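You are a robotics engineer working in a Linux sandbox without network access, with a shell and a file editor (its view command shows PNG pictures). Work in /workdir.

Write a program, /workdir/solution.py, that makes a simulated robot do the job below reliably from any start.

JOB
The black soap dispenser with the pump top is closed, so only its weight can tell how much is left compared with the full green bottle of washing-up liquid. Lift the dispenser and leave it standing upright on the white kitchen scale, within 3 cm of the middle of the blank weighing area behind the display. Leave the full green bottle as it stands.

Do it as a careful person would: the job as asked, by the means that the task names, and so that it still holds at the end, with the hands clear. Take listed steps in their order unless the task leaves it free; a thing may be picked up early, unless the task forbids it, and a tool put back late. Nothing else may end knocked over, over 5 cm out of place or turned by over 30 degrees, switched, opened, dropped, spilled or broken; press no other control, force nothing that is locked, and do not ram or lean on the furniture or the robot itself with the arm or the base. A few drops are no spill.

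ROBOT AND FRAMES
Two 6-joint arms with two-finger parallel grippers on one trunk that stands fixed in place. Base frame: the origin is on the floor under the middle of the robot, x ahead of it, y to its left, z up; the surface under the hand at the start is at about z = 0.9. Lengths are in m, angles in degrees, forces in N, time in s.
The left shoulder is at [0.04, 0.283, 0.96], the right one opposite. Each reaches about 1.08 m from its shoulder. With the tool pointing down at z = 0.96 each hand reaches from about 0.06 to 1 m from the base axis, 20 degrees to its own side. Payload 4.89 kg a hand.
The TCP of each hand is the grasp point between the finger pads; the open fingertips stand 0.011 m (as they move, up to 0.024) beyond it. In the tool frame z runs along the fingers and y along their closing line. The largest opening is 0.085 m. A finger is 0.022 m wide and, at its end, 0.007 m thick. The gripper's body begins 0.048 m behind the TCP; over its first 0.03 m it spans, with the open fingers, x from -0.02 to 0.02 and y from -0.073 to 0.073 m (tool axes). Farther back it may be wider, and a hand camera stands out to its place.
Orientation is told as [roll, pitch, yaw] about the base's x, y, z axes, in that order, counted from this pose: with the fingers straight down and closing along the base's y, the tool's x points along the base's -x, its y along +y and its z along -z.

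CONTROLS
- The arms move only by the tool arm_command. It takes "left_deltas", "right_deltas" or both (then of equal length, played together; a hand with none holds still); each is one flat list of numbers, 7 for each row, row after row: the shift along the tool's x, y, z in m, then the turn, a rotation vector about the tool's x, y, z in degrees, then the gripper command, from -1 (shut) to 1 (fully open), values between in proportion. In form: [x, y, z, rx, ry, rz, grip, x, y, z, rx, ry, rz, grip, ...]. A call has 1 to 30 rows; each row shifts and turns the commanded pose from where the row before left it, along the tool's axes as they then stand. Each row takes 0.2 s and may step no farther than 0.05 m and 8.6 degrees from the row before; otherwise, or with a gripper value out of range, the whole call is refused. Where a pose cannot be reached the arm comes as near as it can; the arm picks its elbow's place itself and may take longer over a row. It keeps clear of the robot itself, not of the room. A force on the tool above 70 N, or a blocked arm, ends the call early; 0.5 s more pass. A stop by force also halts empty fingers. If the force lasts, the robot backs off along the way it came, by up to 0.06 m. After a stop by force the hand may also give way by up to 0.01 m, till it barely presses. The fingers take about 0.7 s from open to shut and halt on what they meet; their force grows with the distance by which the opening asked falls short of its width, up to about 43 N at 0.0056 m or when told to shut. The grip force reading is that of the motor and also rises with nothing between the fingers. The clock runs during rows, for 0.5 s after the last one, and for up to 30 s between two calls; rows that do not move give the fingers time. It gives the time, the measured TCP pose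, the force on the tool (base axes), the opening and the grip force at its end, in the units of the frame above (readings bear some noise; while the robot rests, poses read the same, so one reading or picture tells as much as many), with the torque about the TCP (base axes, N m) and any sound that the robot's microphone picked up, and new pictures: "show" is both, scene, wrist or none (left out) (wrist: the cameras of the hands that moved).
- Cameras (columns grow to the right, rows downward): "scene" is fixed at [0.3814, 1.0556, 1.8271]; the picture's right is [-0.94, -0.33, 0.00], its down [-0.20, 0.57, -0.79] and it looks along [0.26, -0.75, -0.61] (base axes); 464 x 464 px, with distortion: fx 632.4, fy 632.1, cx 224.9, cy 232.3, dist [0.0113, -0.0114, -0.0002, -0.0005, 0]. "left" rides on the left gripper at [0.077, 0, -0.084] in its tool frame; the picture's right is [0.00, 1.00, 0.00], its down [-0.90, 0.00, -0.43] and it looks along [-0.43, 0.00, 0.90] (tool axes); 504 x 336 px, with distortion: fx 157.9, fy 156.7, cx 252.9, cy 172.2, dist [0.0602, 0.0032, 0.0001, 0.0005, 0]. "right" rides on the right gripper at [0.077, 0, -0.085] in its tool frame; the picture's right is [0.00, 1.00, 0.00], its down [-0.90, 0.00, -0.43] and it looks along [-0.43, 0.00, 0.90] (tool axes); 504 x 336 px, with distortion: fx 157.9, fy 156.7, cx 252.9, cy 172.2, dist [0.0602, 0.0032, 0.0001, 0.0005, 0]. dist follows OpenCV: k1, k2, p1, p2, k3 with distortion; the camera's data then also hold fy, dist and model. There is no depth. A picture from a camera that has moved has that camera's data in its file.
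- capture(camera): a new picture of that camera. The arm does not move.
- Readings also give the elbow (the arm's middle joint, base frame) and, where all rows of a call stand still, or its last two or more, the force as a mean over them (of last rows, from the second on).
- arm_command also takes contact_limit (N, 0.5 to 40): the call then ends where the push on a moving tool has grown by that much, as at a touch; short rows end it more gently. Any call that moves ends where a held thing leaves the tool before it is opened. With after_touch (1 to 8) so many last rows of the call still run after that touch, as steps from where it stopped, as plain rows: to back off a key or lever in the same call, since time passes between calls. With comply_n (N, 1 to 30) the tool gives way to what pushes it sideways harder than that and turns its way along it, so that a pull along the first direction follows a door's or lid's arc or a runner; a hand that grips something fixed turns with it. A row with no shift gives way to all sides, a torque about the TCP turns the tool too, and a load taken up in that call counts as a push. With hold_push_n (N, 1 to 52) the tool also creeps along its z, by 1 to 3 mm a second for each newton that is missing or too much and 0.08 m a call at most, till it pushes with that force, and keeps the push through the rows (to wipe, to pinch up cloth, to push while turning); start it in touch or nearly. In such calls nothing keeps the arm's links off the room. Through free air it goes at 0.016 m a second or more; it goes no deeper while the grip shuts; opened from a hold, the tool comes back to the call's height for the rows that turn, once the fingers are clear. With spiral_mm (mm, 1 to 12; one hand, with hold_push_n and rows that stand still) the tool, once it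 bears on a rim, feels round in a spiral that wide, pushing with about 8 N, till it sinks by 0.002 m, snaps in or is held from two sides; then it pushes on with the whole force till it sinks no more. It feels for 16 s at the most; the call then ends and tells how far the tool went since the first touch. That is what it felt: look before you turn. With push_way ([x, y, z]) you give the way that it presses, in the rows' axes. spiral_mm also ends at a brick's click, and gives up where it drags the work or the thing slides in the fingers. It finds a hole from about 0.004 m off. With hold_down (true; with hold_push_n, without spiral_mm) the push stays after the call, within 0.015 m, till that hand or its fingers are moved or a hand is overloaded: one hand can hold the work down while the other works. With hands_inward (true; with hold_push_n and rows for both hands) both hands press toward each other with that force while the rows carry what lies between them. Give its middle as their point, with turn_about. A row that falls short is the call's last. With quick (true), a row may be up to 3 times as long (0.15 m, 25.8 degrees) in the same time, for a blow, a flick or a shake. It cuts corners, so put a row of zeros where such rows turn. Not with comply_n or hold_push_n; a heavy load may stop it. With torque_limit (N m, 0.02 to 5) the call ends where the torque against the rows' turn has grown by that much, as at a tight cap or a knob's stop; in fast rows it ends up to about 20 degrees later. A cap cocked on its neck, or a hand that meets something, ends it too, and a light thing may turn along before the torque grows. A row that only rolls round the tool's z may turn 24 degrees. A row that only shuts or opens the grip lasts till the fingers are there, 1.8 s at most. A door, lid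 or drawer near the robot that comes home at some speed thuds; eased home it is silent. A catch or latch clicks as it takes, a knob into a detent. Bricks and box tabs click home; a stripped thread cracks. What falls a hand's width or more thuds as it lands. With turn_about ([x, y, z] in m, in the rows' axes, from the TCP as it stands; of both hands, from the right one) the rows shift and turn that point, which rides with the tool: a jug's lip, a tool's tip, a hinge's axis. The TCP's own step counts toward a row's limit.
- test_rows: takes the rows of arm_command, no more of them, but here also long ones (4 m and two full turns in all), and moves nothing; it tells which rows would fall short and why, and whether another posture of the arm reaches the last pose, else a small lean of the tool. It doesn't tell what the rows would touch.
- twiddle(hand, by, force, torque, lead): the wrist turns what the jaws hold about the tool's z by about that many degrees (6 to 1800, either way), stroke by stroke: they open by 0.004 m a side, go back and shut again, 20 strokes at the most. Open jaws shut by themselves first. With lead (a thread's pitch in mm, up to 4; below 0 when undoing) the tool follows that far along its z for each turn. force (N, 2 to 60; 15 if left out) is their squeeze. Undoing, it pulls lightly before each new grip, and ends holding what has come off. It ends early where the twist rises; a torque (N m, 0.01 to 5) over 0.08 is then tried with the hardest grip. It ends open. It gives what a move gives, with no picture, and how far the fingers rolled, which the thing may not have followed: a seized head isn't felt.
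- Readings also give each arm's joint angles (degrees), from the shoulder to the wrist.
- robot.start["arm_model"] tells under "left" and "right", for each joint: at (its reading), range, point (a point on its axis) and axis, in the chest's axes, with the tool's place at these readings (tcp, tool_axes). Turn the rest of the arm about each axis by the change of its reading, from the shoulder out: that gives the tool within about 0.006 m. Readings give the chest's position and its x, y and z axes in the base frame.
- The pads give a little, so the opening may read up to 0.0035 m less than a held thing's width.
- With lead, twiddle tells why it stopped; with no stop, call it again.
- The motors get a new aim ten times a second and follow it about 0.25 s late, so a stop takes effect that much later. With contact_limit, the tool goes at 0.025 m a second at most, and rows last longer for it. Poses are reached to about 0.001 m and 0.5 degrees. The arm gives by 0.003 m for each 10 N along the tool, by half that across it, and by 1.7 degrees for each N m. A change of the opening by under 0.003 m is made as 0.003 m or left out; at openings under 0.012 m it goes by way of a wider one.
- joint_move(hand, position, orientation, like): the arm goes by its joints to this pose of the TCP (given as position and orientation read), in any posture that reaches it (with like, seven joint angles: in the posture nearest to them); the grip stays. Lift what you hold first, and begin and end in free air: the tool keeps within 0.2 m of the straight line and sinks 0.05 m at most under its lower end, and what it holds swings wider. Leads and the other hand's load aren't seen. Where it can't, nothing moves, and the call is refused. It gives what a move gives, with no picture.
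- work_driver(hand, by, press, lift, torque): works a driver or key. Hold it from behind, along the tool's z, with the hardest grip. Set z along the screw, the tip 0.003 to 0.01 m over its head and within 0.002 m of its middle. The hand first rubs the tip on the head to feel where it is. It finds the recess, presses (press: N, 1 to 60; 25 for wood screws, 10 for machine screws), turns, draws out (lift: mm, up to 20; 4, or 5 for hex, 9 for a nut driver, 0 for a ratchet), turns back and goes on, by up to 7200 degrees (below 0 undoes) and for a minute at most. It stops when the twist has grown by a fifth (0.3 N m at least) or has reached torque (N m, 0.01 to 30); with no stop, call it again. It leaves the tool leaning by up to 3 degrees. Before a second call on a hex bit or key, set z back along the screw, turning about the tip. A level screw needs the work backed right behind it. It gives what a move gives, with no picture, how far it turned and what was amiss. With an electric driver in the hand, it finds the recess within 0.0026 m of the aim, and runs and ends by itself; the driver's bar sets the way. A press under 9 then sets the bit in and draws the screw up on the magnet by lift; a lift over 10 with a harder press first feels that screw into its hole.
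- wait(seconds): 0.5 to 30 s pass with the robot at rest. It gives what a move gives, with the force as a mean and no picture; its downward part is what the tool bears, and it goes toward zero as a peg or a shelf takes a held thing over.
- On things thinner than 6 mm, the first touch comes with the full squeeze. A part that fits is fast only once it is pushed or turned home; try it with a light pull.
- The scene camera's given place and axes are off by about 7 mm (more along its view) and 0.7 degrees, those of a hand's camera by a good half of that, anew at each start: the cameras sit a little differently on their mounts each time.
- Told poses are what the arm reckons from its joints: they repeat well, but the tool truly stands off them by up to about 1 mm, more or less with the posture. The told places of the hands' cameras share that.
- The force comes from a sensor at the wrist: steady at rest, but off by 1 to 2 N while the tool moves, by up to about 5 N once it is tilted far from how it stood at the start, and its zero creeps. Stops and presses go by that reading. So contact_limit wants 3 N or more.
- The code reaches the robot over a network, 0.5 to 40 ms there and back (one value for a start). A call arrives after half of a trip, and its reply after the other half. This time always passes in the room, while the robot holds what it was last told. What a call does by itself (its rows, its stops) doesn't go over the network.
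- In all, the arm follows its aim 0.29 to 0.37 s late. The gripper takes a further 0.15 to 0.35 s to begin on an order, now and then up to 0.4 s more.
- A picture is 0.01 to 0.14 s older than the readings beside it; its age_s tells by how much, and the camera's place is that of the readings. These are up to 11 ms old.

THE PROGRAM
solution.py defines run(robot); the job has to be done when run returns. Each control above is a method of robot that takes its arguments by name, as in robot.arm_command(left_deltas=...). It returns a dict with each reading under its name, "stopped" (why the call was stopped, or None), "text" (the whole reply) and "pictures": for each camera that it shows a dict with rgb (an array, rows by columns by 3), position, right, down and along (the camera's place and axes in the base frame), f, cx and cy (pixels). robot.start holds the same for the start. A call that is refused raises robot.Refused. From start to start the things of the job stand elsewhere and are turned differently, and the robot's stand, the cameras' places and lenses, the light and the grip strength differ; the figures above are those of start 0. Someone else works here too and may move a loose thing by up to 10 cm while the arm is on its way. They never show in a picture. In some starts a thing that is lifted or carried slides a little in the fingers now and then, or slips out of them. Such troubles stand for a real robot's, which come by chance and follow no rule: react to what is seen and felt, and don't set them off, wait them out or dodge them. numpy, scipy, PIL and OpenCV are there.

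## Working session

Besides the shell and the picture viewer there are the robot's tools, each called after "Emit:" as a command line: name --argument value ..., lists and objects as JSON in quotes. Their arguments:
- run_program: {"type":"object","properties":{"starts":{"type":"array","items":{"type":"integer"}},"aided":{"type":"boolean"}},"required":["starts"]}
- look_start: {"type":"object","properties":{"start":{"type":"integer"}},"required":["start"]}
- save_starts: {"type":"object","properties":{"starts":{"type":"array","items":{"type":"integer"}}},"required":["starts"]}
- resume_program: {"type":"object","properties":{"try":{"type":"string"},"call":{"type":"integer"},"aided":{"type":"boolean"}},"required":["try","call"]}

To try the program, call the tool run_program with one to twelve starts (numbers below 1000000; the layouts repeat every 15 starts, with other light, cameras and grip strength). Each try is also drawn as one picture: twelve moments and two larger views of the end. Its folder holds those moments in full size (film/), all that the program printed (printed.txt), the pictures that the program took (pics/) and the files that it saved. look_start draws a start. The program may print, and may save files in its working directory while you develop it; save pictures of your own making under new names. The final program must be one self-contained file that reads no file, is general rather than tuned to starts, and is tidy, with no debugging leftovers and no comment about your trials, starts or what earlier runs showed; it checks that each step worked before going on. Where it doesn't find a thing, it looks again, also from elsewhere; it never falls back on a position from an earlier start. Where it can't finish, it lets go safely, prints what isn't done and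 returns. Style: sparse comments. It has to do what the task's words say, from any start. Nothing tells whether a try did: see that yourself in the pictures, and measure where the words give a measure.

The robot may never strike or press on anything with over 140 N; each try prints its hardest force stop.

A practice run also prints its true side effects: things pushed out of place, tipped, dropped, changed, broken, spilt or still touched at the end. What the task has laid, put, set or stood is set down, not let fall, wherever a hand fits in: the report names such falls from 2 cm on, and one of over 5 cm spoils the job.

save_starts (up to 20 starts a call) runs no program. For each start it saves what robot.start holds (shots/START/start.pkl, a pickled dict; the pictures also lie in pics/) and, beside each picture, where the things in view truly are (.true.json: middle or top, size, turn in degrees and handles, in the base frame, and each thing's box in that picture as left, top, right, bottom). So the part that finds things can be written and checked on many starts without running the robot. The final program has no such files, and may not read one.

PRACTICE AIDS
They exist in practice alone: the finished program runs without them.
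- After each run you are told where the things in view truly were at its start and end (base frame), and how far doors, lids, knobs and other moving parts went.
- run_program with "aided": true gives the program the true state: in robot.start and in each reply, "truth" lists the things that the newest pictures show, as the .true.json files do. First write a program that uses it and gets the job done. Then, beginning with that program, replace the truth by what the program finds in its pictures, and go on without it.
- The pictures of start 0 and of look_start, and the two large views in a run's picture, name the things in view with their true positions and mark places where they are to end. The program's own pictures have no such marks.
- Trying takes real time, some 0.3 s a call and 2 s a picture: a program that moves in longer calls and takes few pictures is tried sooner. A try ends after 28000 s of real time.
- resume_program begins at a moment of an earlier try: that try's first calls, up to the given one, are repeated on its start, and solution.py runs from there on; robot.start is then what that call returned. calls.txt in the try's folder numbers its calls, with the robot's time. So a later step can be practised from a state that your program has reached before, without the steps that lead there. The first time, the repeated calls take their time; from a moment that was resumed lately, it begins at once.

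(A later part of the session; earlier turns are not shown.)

View /workdir/dev/zoom.png

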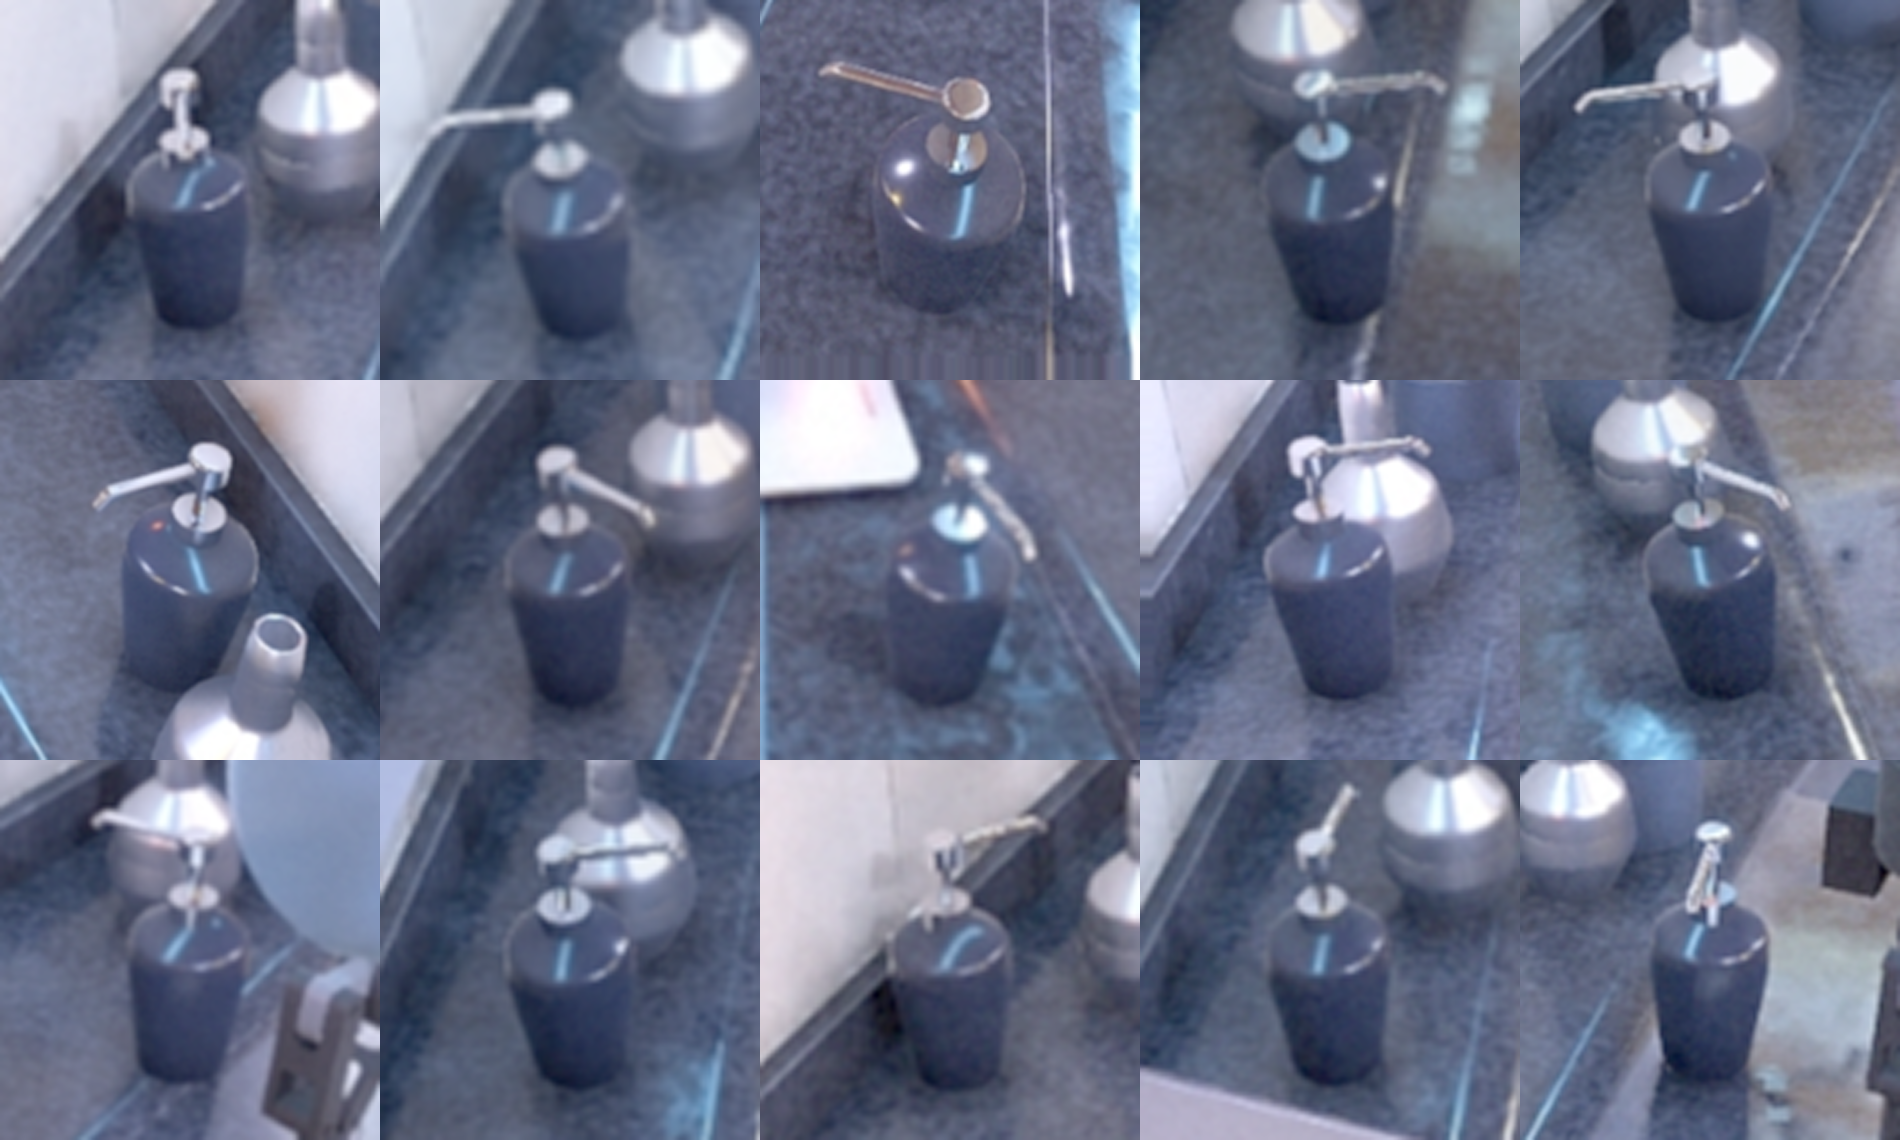

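```bash
cd /workdir; cat > dev/kin.py <<'E'
import pickle,numpy as np
from scipy.spatial.transform import Rotation as Rot
from scipy.optimize import least_squares
S=pickle.load(open('/workdir/shots/0/start.pkl','rb'))
DOWN=np.diag([-1.,1,-1])
def fk(hand,q,S=S):
    m=S['arm_model'][hand]; R=np.eye(3); t=np.zeros(3); pts=[]
    for a,p,ax,qq in zip(m['at'],m['point'],m['axis'],q):
        p=np.array(p); pts.append(R@p+t)
        r=Rot.from_rotvec(np.array(ax)*np.radians(qq-a)).as_matrix()
        t=R@(p-r@p)+t; R=R@r
    c=np.array(S['chest position'])
    return R@np.array(m['tcp'])+t+c, R@np.array(m['tool_axes']).T, np.array(pts)+c
def ik(hand,p,R,q0):
    def f(q):
        P,RR,_=fk(hand,q); return np.r_[P-p,0.3*Rot.from_matrix(RR@R.T).as_rotvec(),q[2]]
    r=least_squares(f,np.array(q0,float)); return r.x,np.abs(r.fun).max()
def side(az,th,top):
    az,th=np.radians([az,th]); z=np.array([np.cos(az)*np.cos(th),np.sin(az)*np.cos(th),-np.sin(th)])
    y=np.array([-np.sin(az),np.cos(az),0])*(-1 if top else 1)
    return np.c_[np.cross(y,z),y,z]
if __name__=='__main__':
    np.set_printoptions(precision=3,suppress=True,linewidth=200)
    for p in [(0.98,-0.2,0.965),(0.68,-0.04,0.965),(0.55,-0.04,0.965),(0.59,0.24,0.985),(0.64,0.04,0.985)]:
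      for az in [-30,0,30]:
        for th,top,q0 in [(30,False,[8,7,0,79,146,90,8]),(10,True,[8,30,0,90,20,-90,0])]:
            q,e=ik('right',np.array(p),side(az,th,top),q0)
            pts=fk('right',q)[2]
            print(p,az,th,q.round(0),round(e,3),'elbow',pts[3],'w1',pts[4],'w2',pts[5])
E
python3 dev/kin.py; python3 - <<'E'
import pickle,cv2,numpy as np
ims=[]
for i,(x0,y0) in [(8,(130,40)),(2,(0,170)),(7,(0,230)),(9,(264,70))]:
    im=pickle.load(open(f'/workdir/shots/{i}/start.pkl','rb'))['pictures']['scene']['rgb'][y0:y0+230,x0:x0+200]
    ims.append(cv2.resize((255*(im/255.)**0.6).astype(np.uint8),None,fx=2.2,fy=2.2,interpolation=cv2.INTER_CUBIC))
cv2.imwrite('/workdir/dev/v.png',np.hstack(ims)[:,:,::-1])
E
```

```text
(0.98, -0.2, 0.965) -30 30 [ 14.  61.  -0.  52. 165. 127.  26.] 0.0 elbow [ 0.42  -0.322  1.164] w1 [ 0.769 -0.234  1.008] w2 [ 0.738 -0.111  1.008]
(0.98, -0.2, 0.965) -30 10 [  16.   77.   -0.    5.  -22. -135.   10.] 0.0 elbow [ 0.457 -0.301  1.054] w1 [ 0.831 -0.196  1.104] w2 [ 0.797 -0.074  1.104]
(0.98, -0.2, 0.965) 0 30 [  7.  55.   0.  67. 181.  96.   3.] 0.0 elbow [ 0.404 -0.372  1.205] w1 [ 0.735 -0.332  1.   ] w2 [ 0.72  -0.206  1.   ]
(0.98, -0.2, 0.965) 0 10 [  7.  54.   0.  52.   5. -97.   1.] 0.0 elbow [ 0.4   -0.371  1.21 ] w1 [ 0.775 -0.324  1.106] w2 [ 0.759 -0.198  1.106]
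(0.98, -0.2, 0.965) 30 30 [ -1.  54.   0.  67. 177.  63. -17.] 0.0 elbow [ 0.405 -0.422  1.208] w1 [ 0.739 -0.43   1.003] w2 [ 0.742 -0.303  1.003]
(0.98, -0.2, 0.965) 30 10 [ -3.  55.  -0.  49.   3. -58.  -6.] 0.0 elbow [ 0.409 -0.429  1.203] w1 [ 0.788 -0.447  1.105] w2 [ 0.794 -0.32   1.105]
(0.68, -0.04, 0.965) -30 30 [ 36.  39.  -0.  93. 167. 142.  48.] 0.0 elbow [ 0.272 -0.257  1.291] w1 [ 0.507 -0.086  1.028] w2 [0.432 0.017 1.029]
(0.68, -0.04, 0.965) -30 10 [  38.   48.   -0.   64.   -3. -156.   24.] 0.0 elbow [ 0.302 -0.219  1.246] w1 [0.586 0.007 1.097] w2 [0.507 0.106 1.097]
(0.68, -0.04, 0.965) 0 30 [ 29.  35.  -0. 106. 198. 115.  15.] 0.0 elbow [ 0.269 -0.296  1.309] w1 [ 0.484 -0.178  1.003] w2 [ 0.422 -0.067  1.003]
(0.68, -0.04, 0.965) 0 10 [  30.   31.    0.   93.   23. -120.    6.] 0.0 elbow [ 0.244 -0.304  1.325] w1 [ 0.523 -0.139  1.105] w2 [ 0.459 -0.03   1.105]
(0.68, -0.04, 0.965) 30 30 [ 17.  32.  -0. 113. 204.  79.  -7.] 0.0 elbow [ 0.272 -0.347  1.321] w1 [ 0.487 -0.281  1.   ] w2 [ 0.45 -0.16  1.  ]
(0.68, -0.04, 0.965) 30 10 [ 16.  25.   0. 103.  28. -77.  -2.] 0.0 elbow [ 0.229 -0.363  1.346] w1 [ 0.526 -0.276  1.106] w2 [ 0.491 -0.154  1.105]
(0.55, -0.04, 0.965) -30 30 [ 44.  29.   0. 109. 163. 146.  60.] 0.0 elbow [ 0.202 -0.273  1.333] w1 [ 0.392 -0.089  1.043] w2 [0.304 0.002 1.043]
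(0.55, -0.04, 0.965) -30 10 [  47.   41.    0.   79.   -8. -164.   37.] 0.0 elbow [ 0.246 -0.211  1.28 ] w1 [0.478 0.037 1.086] w2 [0.386 0.124 1.086]
(0.55, -0.04, 0.965) 0 30 [ 37.  27.   0. 122. 203. 121.  21.] 0.0 elbow [ 0.208 -0.299  1.34 ] w1 [ 0.37  -0.177  1.005] w2 [ 0.294 -0.075  1.005]
(0.55, -0.04, 0.965) 0 10 [  39.   22.   -0.  108.   27. -129.    8.] 0.0 elbow [ 0.177 -0.315  1.355] w1 [ 0.409 -0.124  1.105] w2 [ 0.329 -0.026  1.105]
(0.55, -0.04, 0.965) 30 30 [ 23.  23.   0. 131. 214.  84.  -4.] 0.0 elbow [ 0.211 -0.349  1.351] w1 [ 0.371 -0.281  1.   ] w2 [ 0.322 -0.164  1.   ]
(0.55, -0.04, 0.965) 30 10 [ 22.  13.  -0. 121.  33. -82.  -1.] 0.0 elbow [ 0.144 -0.378  1.375] w1 [ 0.408 -0.27   1.106] w2 [ 0.36  -0.153  1.106]
(0.59, 0.24, 0.985) -30 30 [ 56.  56.  -0.  49. 112. 150.  83.] 0.0 elbow [ 0.249 -0.123  1.198] w1 [0.459 0.192 1.095] w2 [0.353 0.262 1.095]
(0.59, 0.24, 0.985) -30 10 [  58.   61.   -0.   51.  122. -190. -100.] 0.0 elbow [ 0.25  -0.099  1.163] w1 [0.44  0.209 1.011] w2 [0.332 0.275 1.011]
(0.59, 0.24, 0.985) 0 30 [ 54.  49.  -0.  73. 168. 134.  34.] 0.0 elbow [ 0.244 -0.159  1.241] w1 [0.441 0.109 1.034] w2 [0.339 0.184 1.034]
(0.59, 0.24, 0.985) 0 10 [  55.   56.   -0.   44.   -7. -144.   14.] 0.0 elbow [ 0.255 -0.125  1.196] w1 [0.473 0.193 1.123] w2 [0.368 0.265 1.123]
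(0.59, 0.24, 0.985) 30 30 [ 46.  43.  -0.  87. 189. 104.   8.] 0.0 elbow [ 0.256 -0.207  1.271] w1 [0.464 0.01  1.02 ] w2 [0.373 0.098 1.02 ]
(0.59, 0.24, 0.985) 30 10 [  47.   40.    0.   73.   13. -107.    3.] 0.0 elbow [ 0.243 -0.214  1.284] w1 [0.488 0.047 1.125] w2 [0.396 0.134 1.125]
(0.64, 0.04, 0.985) -30 30 [ 44.  39.  -0.  86. 151. 146.  60.] 0.0 elbow [ 0.25  -0.23   1.289] w1 [ 0.481 -0.009  1.062] w2 [0.393 0.083 1.062]
(0.64, 0.04, 0.985) -30 10 [  46.   56.    0.   47.  -23. -163.   35.] 0.0 elbow [ 0.3   -0.161  1.196] w1 [0.566 0.113 1.108] w2 [0.474 0.202 1.108]
(0.64, 0.04, 0.985) 0 30 [ 38.  35.  -0. 101. 190. 122.  21.] 0.0 elbow [ 0.248 -0.264  1.308] w1 [ 0.462 -0.096  1.025] w2 [0.384 0.004 1.025]
(0.64, 0.04, 0.985) 0 10 [  40.   34.   -0.   85.   16. -129.    8.] 0.0 elbow [ 0.237 -0.263  1.313] w1 [ 0.5   -0.043  1.125] w2 [0.419 0.054 1.125]
(0.64, 0.04, 0.985) 30 30 [ 27.  31.   0. 110. 201.  88.  -1.] 0.0 elbow [ 0.252 -0.314  1.324] w1 [ 0.472 -0.201  1.019] w2 [ 0.414 -0.088  1.019]
(0.64, 0.04, 0.985) 30 10 [ 27.  25.  -0.  99.  24. -87.  -1.] 0.0 elbow [ 0.217 -0.332  1.345] w1 [ 0.507 -0.184  1.126] w2 [ 0.449 -0.071  1.126]
```

View /workdir/dev/v.png

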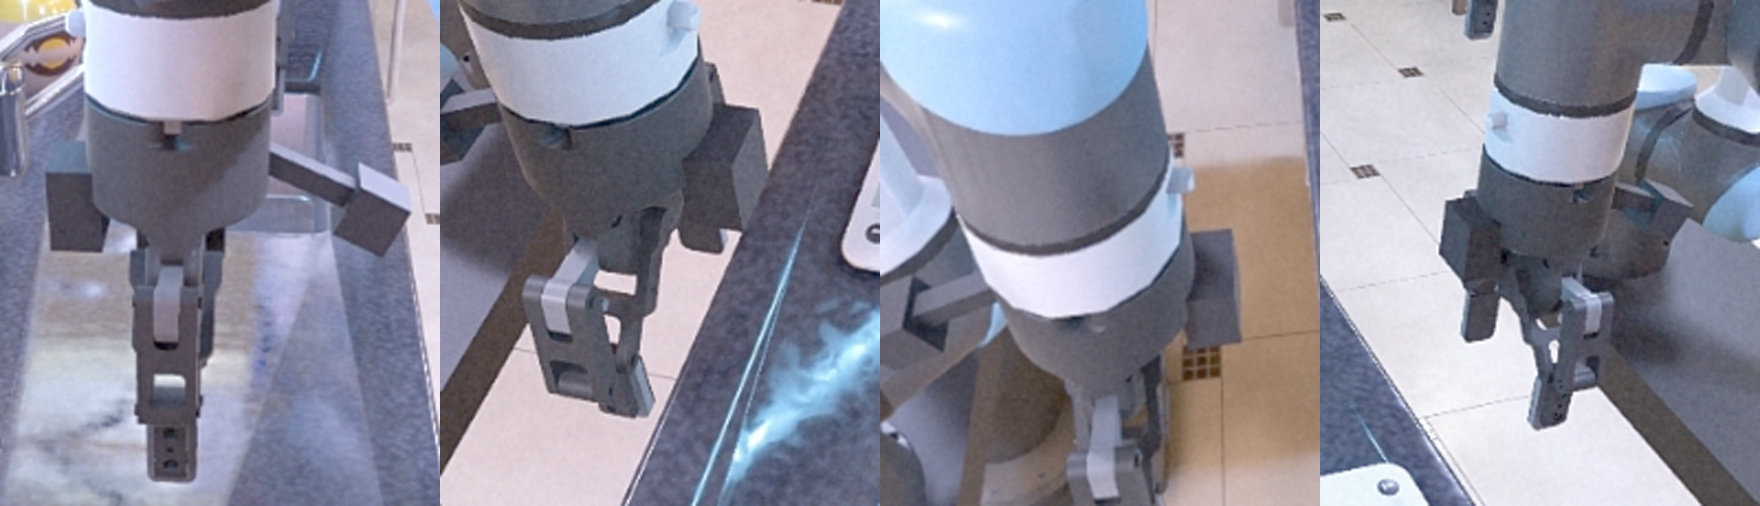

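```bash
cd /workdir; cat > dev/base.py <<'E'
import pickle
import numpy as np
from scipy.spatial.transform import Rotation as Rot
from scipy.optimize import least_squares
np.set_printoptions(precision=4,suppress=True,linewidth=200)
DOWN=np.diag([-1.,1,-1])
def side(az,th):
    az,th=np.radians([az,th]); z=np.array([np.cos(az)*np.cos(th),np.sin(az)*np.cos(th),-np.sin(th)])
    y=-np.array([-np.sin(az),np.cos(az),0])
    return np.c_[np.cross(y,z),y,z]
class Bot:
    def __init__(s,robot):
        s.r=robot; s.last=robot.start; s.grip={'left':1.,'right':1.}; s.truth={}; s.log=[]; s.note(robot.start,'start')
    def note(s,r,tag=''):
        if 'left_position' in r: s.last=r
        for t in (r.get('truth') or []):
            s.truth[t['name']]=t
        s.log.append((tag,{k:v for k,v in r.items()},dict(s.truth)))
        return r
    def save(s): pickle.dump(s.log,open('log.pkl','wb'))
    def pose(s,h):
        return np.array(s.last[h+'_position']),Rot.from_euler('xyz',s.last[h+'_orientation'],degrees=True).as_matrix()@DOWN
    def move(s,h,p=None,R=None,step=0.04,turn=7,tag='',**kw):
        p0,R0=s.pose(h); p=p0 if p is None else np.array(p,float); R=R0 if R is None else R
        w=Rot.from_matrix(R0.T@R).as_rotvec()
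        n=max(1,int(np.ceil(max(np.linalg.norm(p-p0)/step,np.degrees(np.linalg.norm(w))/turn))))
        rows=[]
        for i in range(n):
            Ri=R0@Rot.from_rotvec(w*i/n).as_matrix()
            rows.append([*(Ri.T@(p-p0)/n),*np.degrees(w/n),s.grip[h]])
        for i in range(0,n,30):
            k=dict(kw)
            if i+30<n: k.pop('show',None)
            r=s.note(s.r.arm_command(**{h+'_deltas':[float(x) for row in rows[i:i+30] for x in row]},**k),tag)
            if r['stopped']: break
        s.say(tag,h,r)
        return r
    def say(s,tag,h,r):
        print(tag,h,r['time_s'],r[h+'_position'],r[h+'_orientation'],'F',r[h+'_wrist_force'],'T',r[h+'_ft_torque'],'op',r[h+'_opening'],r[h+'_gripper_force'],r[h+'_joint angles'],r['stopped'])
    def jmove(s,h,p,R,like,tag=''):
        o=Rot.from_matrix(R@DOWN).as_euler('xyz',degrees=True)
        r=s.note(s.r.joint_move(hand=h,position=[float(x) for x in p],orientation=[float(x) for x in o],like=[float(x) for x in like]),tag)
        s.say(tag,h,r); return r
E
cat dev/base.py > solution.py; cat >> solution.py <<'E'
def run(robot):
    b=Bot(robot)
    print(robot.start.get('truth'))
    try:
        d=np.array(b.truth['soap dispenser']['centre']); g=np.array(b.truth['kitchen scale pan']['top'])
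        b.move('left',[0.48,0.42,1.32],DOWN,tag='left',show='both')
        r=b.jmove('right',[0.62,-0.15,1.2],side(0,20),[20,10,0,100,20,-110,0],'flip')
        print(r['text'])
        az=-5
        u=np.array([np.cos(np.radians(az)),np.sin(np.radians(az)),0])
        G=np.array([d[0],d[1],0.972])
        b.move('right',G-0.25*u+[0,0,0.12],side(az,10),tag='far',show='both')
        b.move('right',G-0.2*u+[0,0,0.03],side(az,4),tag='far2',show='both')
        b.move('right',G-0.12*u+[0,0,0.0],side(az,4),tag='mid',show='both')
        b.move('right',G-0.06*u,side(az,4),tag='near',show='both')
        b.move('right',G-0.002*u,side(az,4),tag='at',show='both',contact_limit=5)
        b.grip['right']=-1
        r=b.move('right',tag='shut',show='both')
        print(r['text'])
        r=b.move('right',G+[0,0,0.04],tag='lift',step=0.01,show='both')
        P=np.array([g[0],g[1],0.972+0.04])
        for k in range(1,5):
            r=b.move('right',G+[0,0,.04]+(P-G-[0,0,.04])*k/4,side(az+25*k/4,4),tag='carry',step=0.02,show='both')
        r=b.move('right',P-[0,0,0.03],tag='down',step=0.004,contact_limit=4,show='both')
        print(r['text'])
        b.grip['right']=1
        r=b.move('right',tag='open',show='both')
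        p,R=b.pose('right')
        b.move('right',p-0.12*R[:,2],tag='back',show='both')
        print(b.note(robot.capture(camera='left')).keys())
    finally: b.save()
E
```

```text
(no output)
```

Emit:
run_program --starts '[0]' --aided true

```text
start 0: the program ran to its end; ended at 30 s after 17 calls; force stops 0; side effects: none; picture: runs/002_start0/film.png
truly, at the start (base frame, m): soap dispenser middle [0.948, -0.128, 0.961], turned -154.0 degrees; kitchen scale pan top [0.638, 0.107, 0.918], turned -90.0 degrees; washing-up liquid middle [0.597, 0.414, 1.012], turned -67.0 degrees; kitchen scale middle [0.62, 0.107, 0.909], turned -90.0 degrees; kitchen scale tare button middle [0.534, 0.052, 0.919], slid to -0.0 (shut 0.0, open 0.002); soap pump middle [0.943, -0.118, 1.054], slid to -0.0 (shut 0.0, open 0.018); water filter lever middle [0.901, -0.44, 1.183], turned to 0.0 degrees (shut 0.0, open 80.0); oil cruet middle [0.915, -0.267, 0.977], turned -90.0 degrees
truly, at the end (base frame, m): soap dispenser middle [0.641, 0.108, 0.979], turned -129.0 degrees; kitchen scale pan top [0.638, 0.107, 0.918], turned -90.0 degrees; washing-up liquid middle [0.597, 0.414, 1.012], turned -67.0 degrees; kitchen scale tare button middle [0.534, 0.052, 0.919], slid to -0.0 (shut 0.0, open 0.002); kitchen scale middle [0.62, 0.107, 0.909], turned -90.0 degrees; soap pump middle [0.633, 0.115, 1.072], slid to -0.0 (shut 0.0, open 0.018); wide top drawer middle [0.659, 0.295, 0.734], slid to 0.0 (shut 0.0, open 0.4); serving spoon middle [0.724, 0.582, 1.066], turned -119.0 degrees; nylon turner middle [0.707, 0.613, 1.035], turned -179.0 degrees; ladle middle [0.727, 0.64, 1.052], turned 118.0 degrees; whisk middle [0.778, 0.605,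 1.084], turned -14.0 degrees
truly, parts that move: kitchen scale tare button slides from 0 (shut) to 2 (open) mm: -0 at the start, -0 to -0 on the way, -0 at the end; soap pump slides from 0 (shut) to 18 (open) mm: -0 at the start, -0 to -0 on the way, -0 at the end; water filter lever turns from 0 (shut) to 80 (open) degrees: 0 at the start, 0 to 0 on the way, 0 at the end; wide top drawer slides from 0 (shut) to 400 (open) mm: 0 at the start, 0 to 0 on the way, 0 at the end
lift right 18.4 [0.9482, -0.1279, 1.012] [1.0, 86.1, 176.1] F [-1.7, 0.4, -5.6] T [-0.06, -0.12, -0.24] op 0.0731 42.8 [15.1, 51.7, 0.0, 52.4, 10.0, -110.0, 1.3] None
carry right 20.1 [0.8708, -0.0695, 1.0117] [1.3, 86.1, -177.5] F [-1.8, 0.0, -5.7] T [-0.03, -0.13, -0.2] op 0.0731 42.8 [19.6, 43.6, 0.0, 67.3, 16.8, -108.3, 1.2] None
carry right 21.8 [0.7926, -0.0102, 1.0122] [1.4, 86.0, -171.1] F [-1.5, 0.4, -5.2] T [0.0, -0.05, -0.26] op 0.0731 42.5 [25.0, 37.7, 0.0, 77.6, 21.1, -107.5, 1.2] None
carry right 23.5 [0.7155, 0.0483, 1.0124] [1.5, 85.9, -164.6] F [-1.8, 0.4, -5.7] T [0.02, -0.11, -0.28] op 0.0731 42.5 [31.1, 33.5, 0.0, 84.6, 23.8, -107.2, 1.2] None
carry right 25.2 [0.638, 0.1069, 1.0115] [-3.0, 86.0, -162.9] F [-0.9, 0.5, -5.0] T [0.01, -0.01, -0.25] op 0.0731 42.3 [37.9, 30.9, 0.0, 89.3, 25.9, -107.8, 1.5] None
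down right 27.4 [0.6386, 0.1072, 0.9905] [-1.6, 86.1, -161.4] F [-0.6, 0.3, -3.2] T [-0.01, -0.06, -0.25] op 0.0731 42.3 [37.9, 32.4, 0.0, 90.3, 28.6, -107.8, 1.4] stopped in row 8 (right hand): the force on the tool changed by as much as was asked; the commanded pose now lies on the row's line, as far along as the tool got
time_s: 27.4
left_position: [0.4797, 0.42, 1.3201]
left_orientation: [0.0, 0.0, 0.0]
left_wrist_force: [0.4, 0.0, 0.5]
left_ft_torque: [0.0, 0.07, 0.0]
left_opening: 0.0851
left_gripper_force: 0.1
left_joint angles: [-18.6, -6.8, 0.0, 69.5, 62.7, 90.0, -18.7]
left_elbow: [0.014, 0.397, 1.3821]
right_position: [0.6386, 0.1072, 0.9905]
right_orientation: [-1.6, 86.1, -161.4]
right_wrist_force: [-0.6, 0.3, -3.2]
right_ft_torque: [-0.01, -0.06, -0.25]
right_opening: 0.0731
right_gripper_force: 42.3
right_joint angles: [37.9, 32.4, 0.0, 90.3, 28.6, -107.8, 1.4]
right_elbow: [0.2351, -0.2739, 1.319]
right joints allow a turn about the tool's z of: [170.0, -170.0]
chest position: [-0.0, -0.0002, 0.9602]
chest axes: [[1.0, 0.0, -0.0001], [0.0, 1.0, 0.0], [0.0001, 0.0, 1.0]]
stopped in row 8 (right hand): the force on the tool changed by as much as was asked; the commanded pose now lies on the row's line, as far along as the tool got
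open right 28.7 [0.6386, 0.1072, 0.9906] [-1.9, 86.1, -161.8] F [-1.0, 0.4, -0.9] T [0.02, -0.04, -0.26] op 0.0851 0.0 [37.9, 32.4, 0.0, 90.3, 28.6, -107.8, 1.4] None
back right 30.2 [0.5263, 0.0662, 0.998] [-2.1, 86.1, -161.9] F [-0.8, 0.6, -0.8] T [0.03, -0.02, -0.27] op 0.0851 0.1 [42.7, 20.6, 0.0, 107.8, 34.1, -112.4, 1.8] None
dict_keys(['stopped', 'text', 'taken', 'truth', 'pictures'])
```

View /workdir/runs/002_start0/film.png

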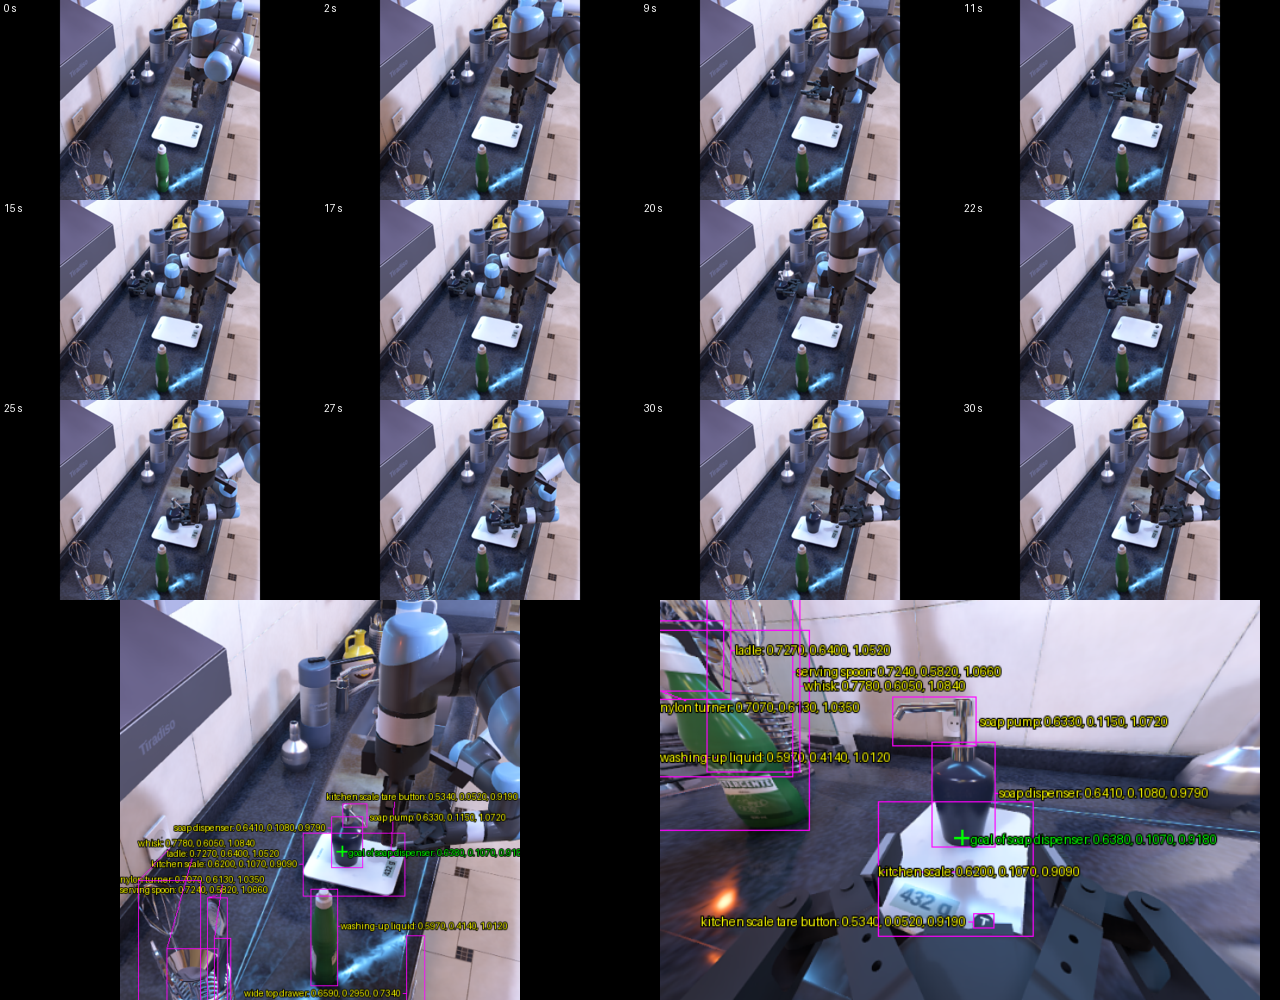

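```bash
cd /workdir; ls runs/002_start0 runs/002_start0/pics | head -60 | tr '\n' ' '; echo; head -c 5000 runs/002_start0/printed.txt | tail -n +2 | cut -c1-230 | grep -v '^left_\|^right_\|chest' | head -12
cat > dev/sheet.py <<'E'
import pickle,sys,cv2,numpy as np
run,cam=sys.argv[1],sys.argv[2]
tags=sys.argv[3].split(',') if len(sys.argv)>3 and sys.argv[3] else None
cols=int(sys.argv[4]) if len(sys.argv)>4 else 3
log=pickle.load(open(run+'/log.pkl','rb')); ims=[]
for tag,r,T in log:
    if cam in (r.get('pictures') or {}) and (tags is None or tag in tags):
        im=(255*(r['pictures'][cam]['rgb']/255.)**0.8).astype(np.uint8).copy(); cv2.putText(im,tag,(5,15),0,0.5,(255,255,0),1); ims.append(im)
while len(ims)%cols: ims.append(ims[0]*0)
cv2.imwrite('/workdir/dev/v.png',np.vstack([np.hstack(ims[i:i+cols]) for i in range(0,len(ims),cols)])[:,:,::-1])
E
python3 dev/sheet.py runs/002_start0 right far,far2,mid,near,at,shut,lift,down,back
```

```text
runs/002_start0: calls.txt film film.png log.pkl pics printed.txt solution.py  runs/002_start0/pics: 000_left.json 000_left.png 000_right.json 000_right.png 000_scene.json 000_scene.png 001_left.json 001_left.png 001_scene.json 001_scene.png 003_right.json 003_right.png 003_scene.json 003_scene.png 004_right.json 004_right.png 004_scene.json 004_scene.png 005_right.json 005_right.png 005_scene.json 005_scene.png 006_right.json 006_right.png 006_scene.json 006_scene.png 007_right.json 007_right.png 007_scene.json 007_scene.png 008_right.json 008_right.png 008_scene.json 008_scene.png 009_right.json 009_right.png 009_scene.json 009_scene.png 010_right.json 010_right.png 010_scene.json 010_scene.png 011_right.json 011_right.png 011_scene.json 011_scene.png 012_right.json 012_right.png 012_scene.json 012_scene.png 
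left left 1.9 [0.4798, 0.4201, 1.3199] [-0.2, -0.1, 0.0] F [-0.7, -0.8, 0.1] T [0.11, -0.1, 0.0] op 0.0851 0.0 [-18.7, -6.9, 0.0, 69.6, 62.8, 89.8, -18.8] None
flip right 6.7 [0.6204, -0.1501, 1.1997] [0.0, 70.2, 180.0] F [-0.9, 0.3, -1.6] T [-0.04, -0.18, -0.2] op 0.0851 0.1 [20.8, 6.9, 0.0, 84.1, -20.0, -109.5, 7.3] None
time_s: 6.7
far right 8.2 [0.6978, -0.1061, 1.0916] [0.0, 79.7, 174.8] F [-1.3, 0.3, -1.2] T [-0.06, -0.13, -0.2] op 0.0851 0.1 [25.1, 21.1, 0.0, 87.2, 6.4, -119.6, 6.0] None
far2 right 9.4 [0.7493, -0.1103, 1.0028] [0.8, 86.2, 175.8] F [-1.7, 0.6, -1.8] T [-0.07, -0.18, -0.25] op 0.0851 0.0 [22.5, 30.5, 0.0, 91.4, 27.6, -117.4, 1.9] None
mid right 10.7 [0.8278, -0.1175, 0.9718] [1.0, 86.2, 176.0] F [-2.2, 0.1, -0.9] T [-0.06, -0.06, -0.18] op 0.0851 0.1 [19.0, 39.9, 0.0, 80.4, 26.2, -113.9, 1.6] None
near right 11.8 [0.889, -0.1224, 0.9712] [-2.5, 85.5, 172.6] F [-1.7, 0.2, -1.9] T [-0.07, -0.2, -0.21] op 0.0851 0.1 [16.9, 46.4, 0.0, 68.2, 19.7, -111.7, 2.0] None
at right 14.8 [0.945, -0.1279, 0.9724] [0.9, 86.2, 176.0] F [-2.3, -0.3, -1.5] T [-0.07, -0.14, -0.12] op 0.0851 0.0 [15.1, 53.1, 0.0, 55.7, 14.7, -110.0, 1.3] None
shut right 17.0 [0.9452, -0.1278, 0.9724] [1.1, 86.2, 176.1] F [-3.4, -0.6, -1.6] T [-0.09, -0.19, -0.13] op 0.0731 42.6 [15.1, 53.2, 0.0, 55.7, 14.7, -110.0, 1.3] None
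time_s: 17.0
right joints allow a turn about the tool's z of: [170.0, -170.0]
lift right 18.4 [0.9482, -0.1279, 1.012] [1.0, 86.1, 176.1] F [-1.7, 0.4, -5.6] T [-0.06, -0.12, -0.24] op 0.0731 42.8 [15.1, 51.7, 0.0, 52.4, 10.0, -110.0, 1.3] None
```

View /workdir/dev/v.png

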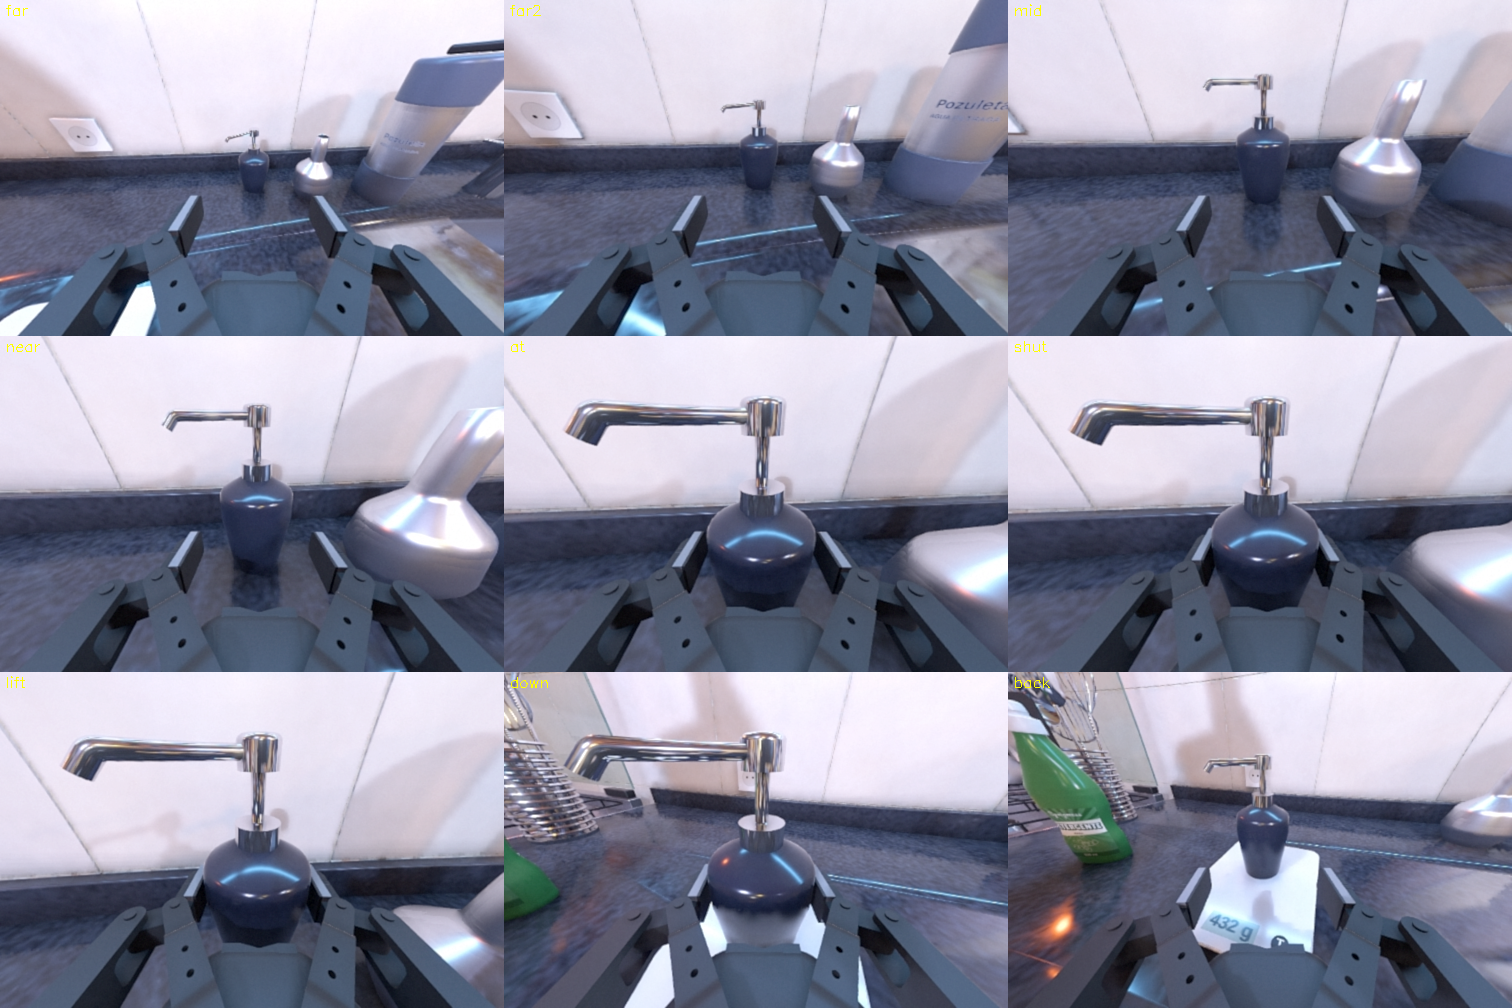

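```bash
cd /workdir; sed -i 's/^        print(tag,h,r\[.time_s.\]/        print(tag,h,r["time_s"]/' dev/base.py
python3 - <<'E'
s=open('/workdir/dev/base.py').read()
s=s.replace("s.r=robot;","s.out=open('say.txt','w'); s.r=robot;").replace("r[h+'_joint angles'],r['stopped'])","r[h+'_joint angles'],r['stopped'],[l for l in r['text'].split('\\n') if 'sound' in l or 'heard' in l],[(k[:9],v.get('centre'),v.get('tilt')) for k,v in s.truth.items() if k in('soap dispenser','kitchen scale')],file=s.out,flush=True)")
open('/workdir/dev/base.py','w').write(s)
E
cat dev/base.py > solution.py; cat >> solution.py <<'E'
def run(robot):
    b=Bot(robot)
    def look(tag):
        pics={}
        for c in ['scene','left','right']:
            pics.update(b.note(robot.capture(camera=c),'x')['pictures'])
            b.log.pop()
        b.log.append((tag,dict(b.last,pictures=pics),dict(b.truth)))
    D=lambda: np.array(b.truth['soap dispenser']['centre'])
    try:
        RL=Rot.from_euler('xyz',[0,-25,-25],degrees=True).as_matrix()@DOWN
        b.move('left',[0.45,0.32,1.28],RL,tag='left')
        r=b.jmove('right',[0.50,-0.12,1.14],side(0,20),[25,0,0,100,0,-115,5],'flip')
        look('survey')
        az=-8
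        u=np.array([np.cos(np.radians(az)),np.sin(np.radians(az)),0])
        for back,up,th,tag in [(0.2,0.06,10,'far'),(0.11,0.02,4,'mid'),(0.05,0.,4,'near')]:
            for k in range(3):
                d=D(); G=np.array([d[0],d[1],0.968])
                b.move('right',G-back*u+[0,0,up],side(az,th),tag=tag,show='both')
                if np.linalg.norm(D()-d)<0.003: break
        b.move('right',G-0.002*u,side(az,4),tag='at',show='wrist',step=0.01)
        b.grip['right']=-1
        r=b.move('right',tag='shut')
        r=b.move('right',G+[0,0,0.04],tag='lift',step=0.01)
        look('lifted')
        g=np.array(b.truth['kitchen scale pan']['top'])
        P=np.array([g[0],g[1],0.968+0.04])
        for k in range(1,5):
            r=b.move('right',G+[0,0,.04]+(P-G-[0,0,.04])*k/4,side(az+30*k/4,4),tag='carry',step=0.015,show='both')
            if r['stopped']: print(r['text'])
        look('over')
        r=b.move('right',P-[0,0,0.03],tag='down',step=0.004,contact_limit=4)
        b.grip['right']=1
        r=b.move('right',tag='open')
        p,R=b.pose('right')
        b.move('right',p-0.12*R[:,2],tag='back')
        look('end')
    finally: b.save()
E
cp solution.py dev/aided1.py
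```

```text
(no output)
```

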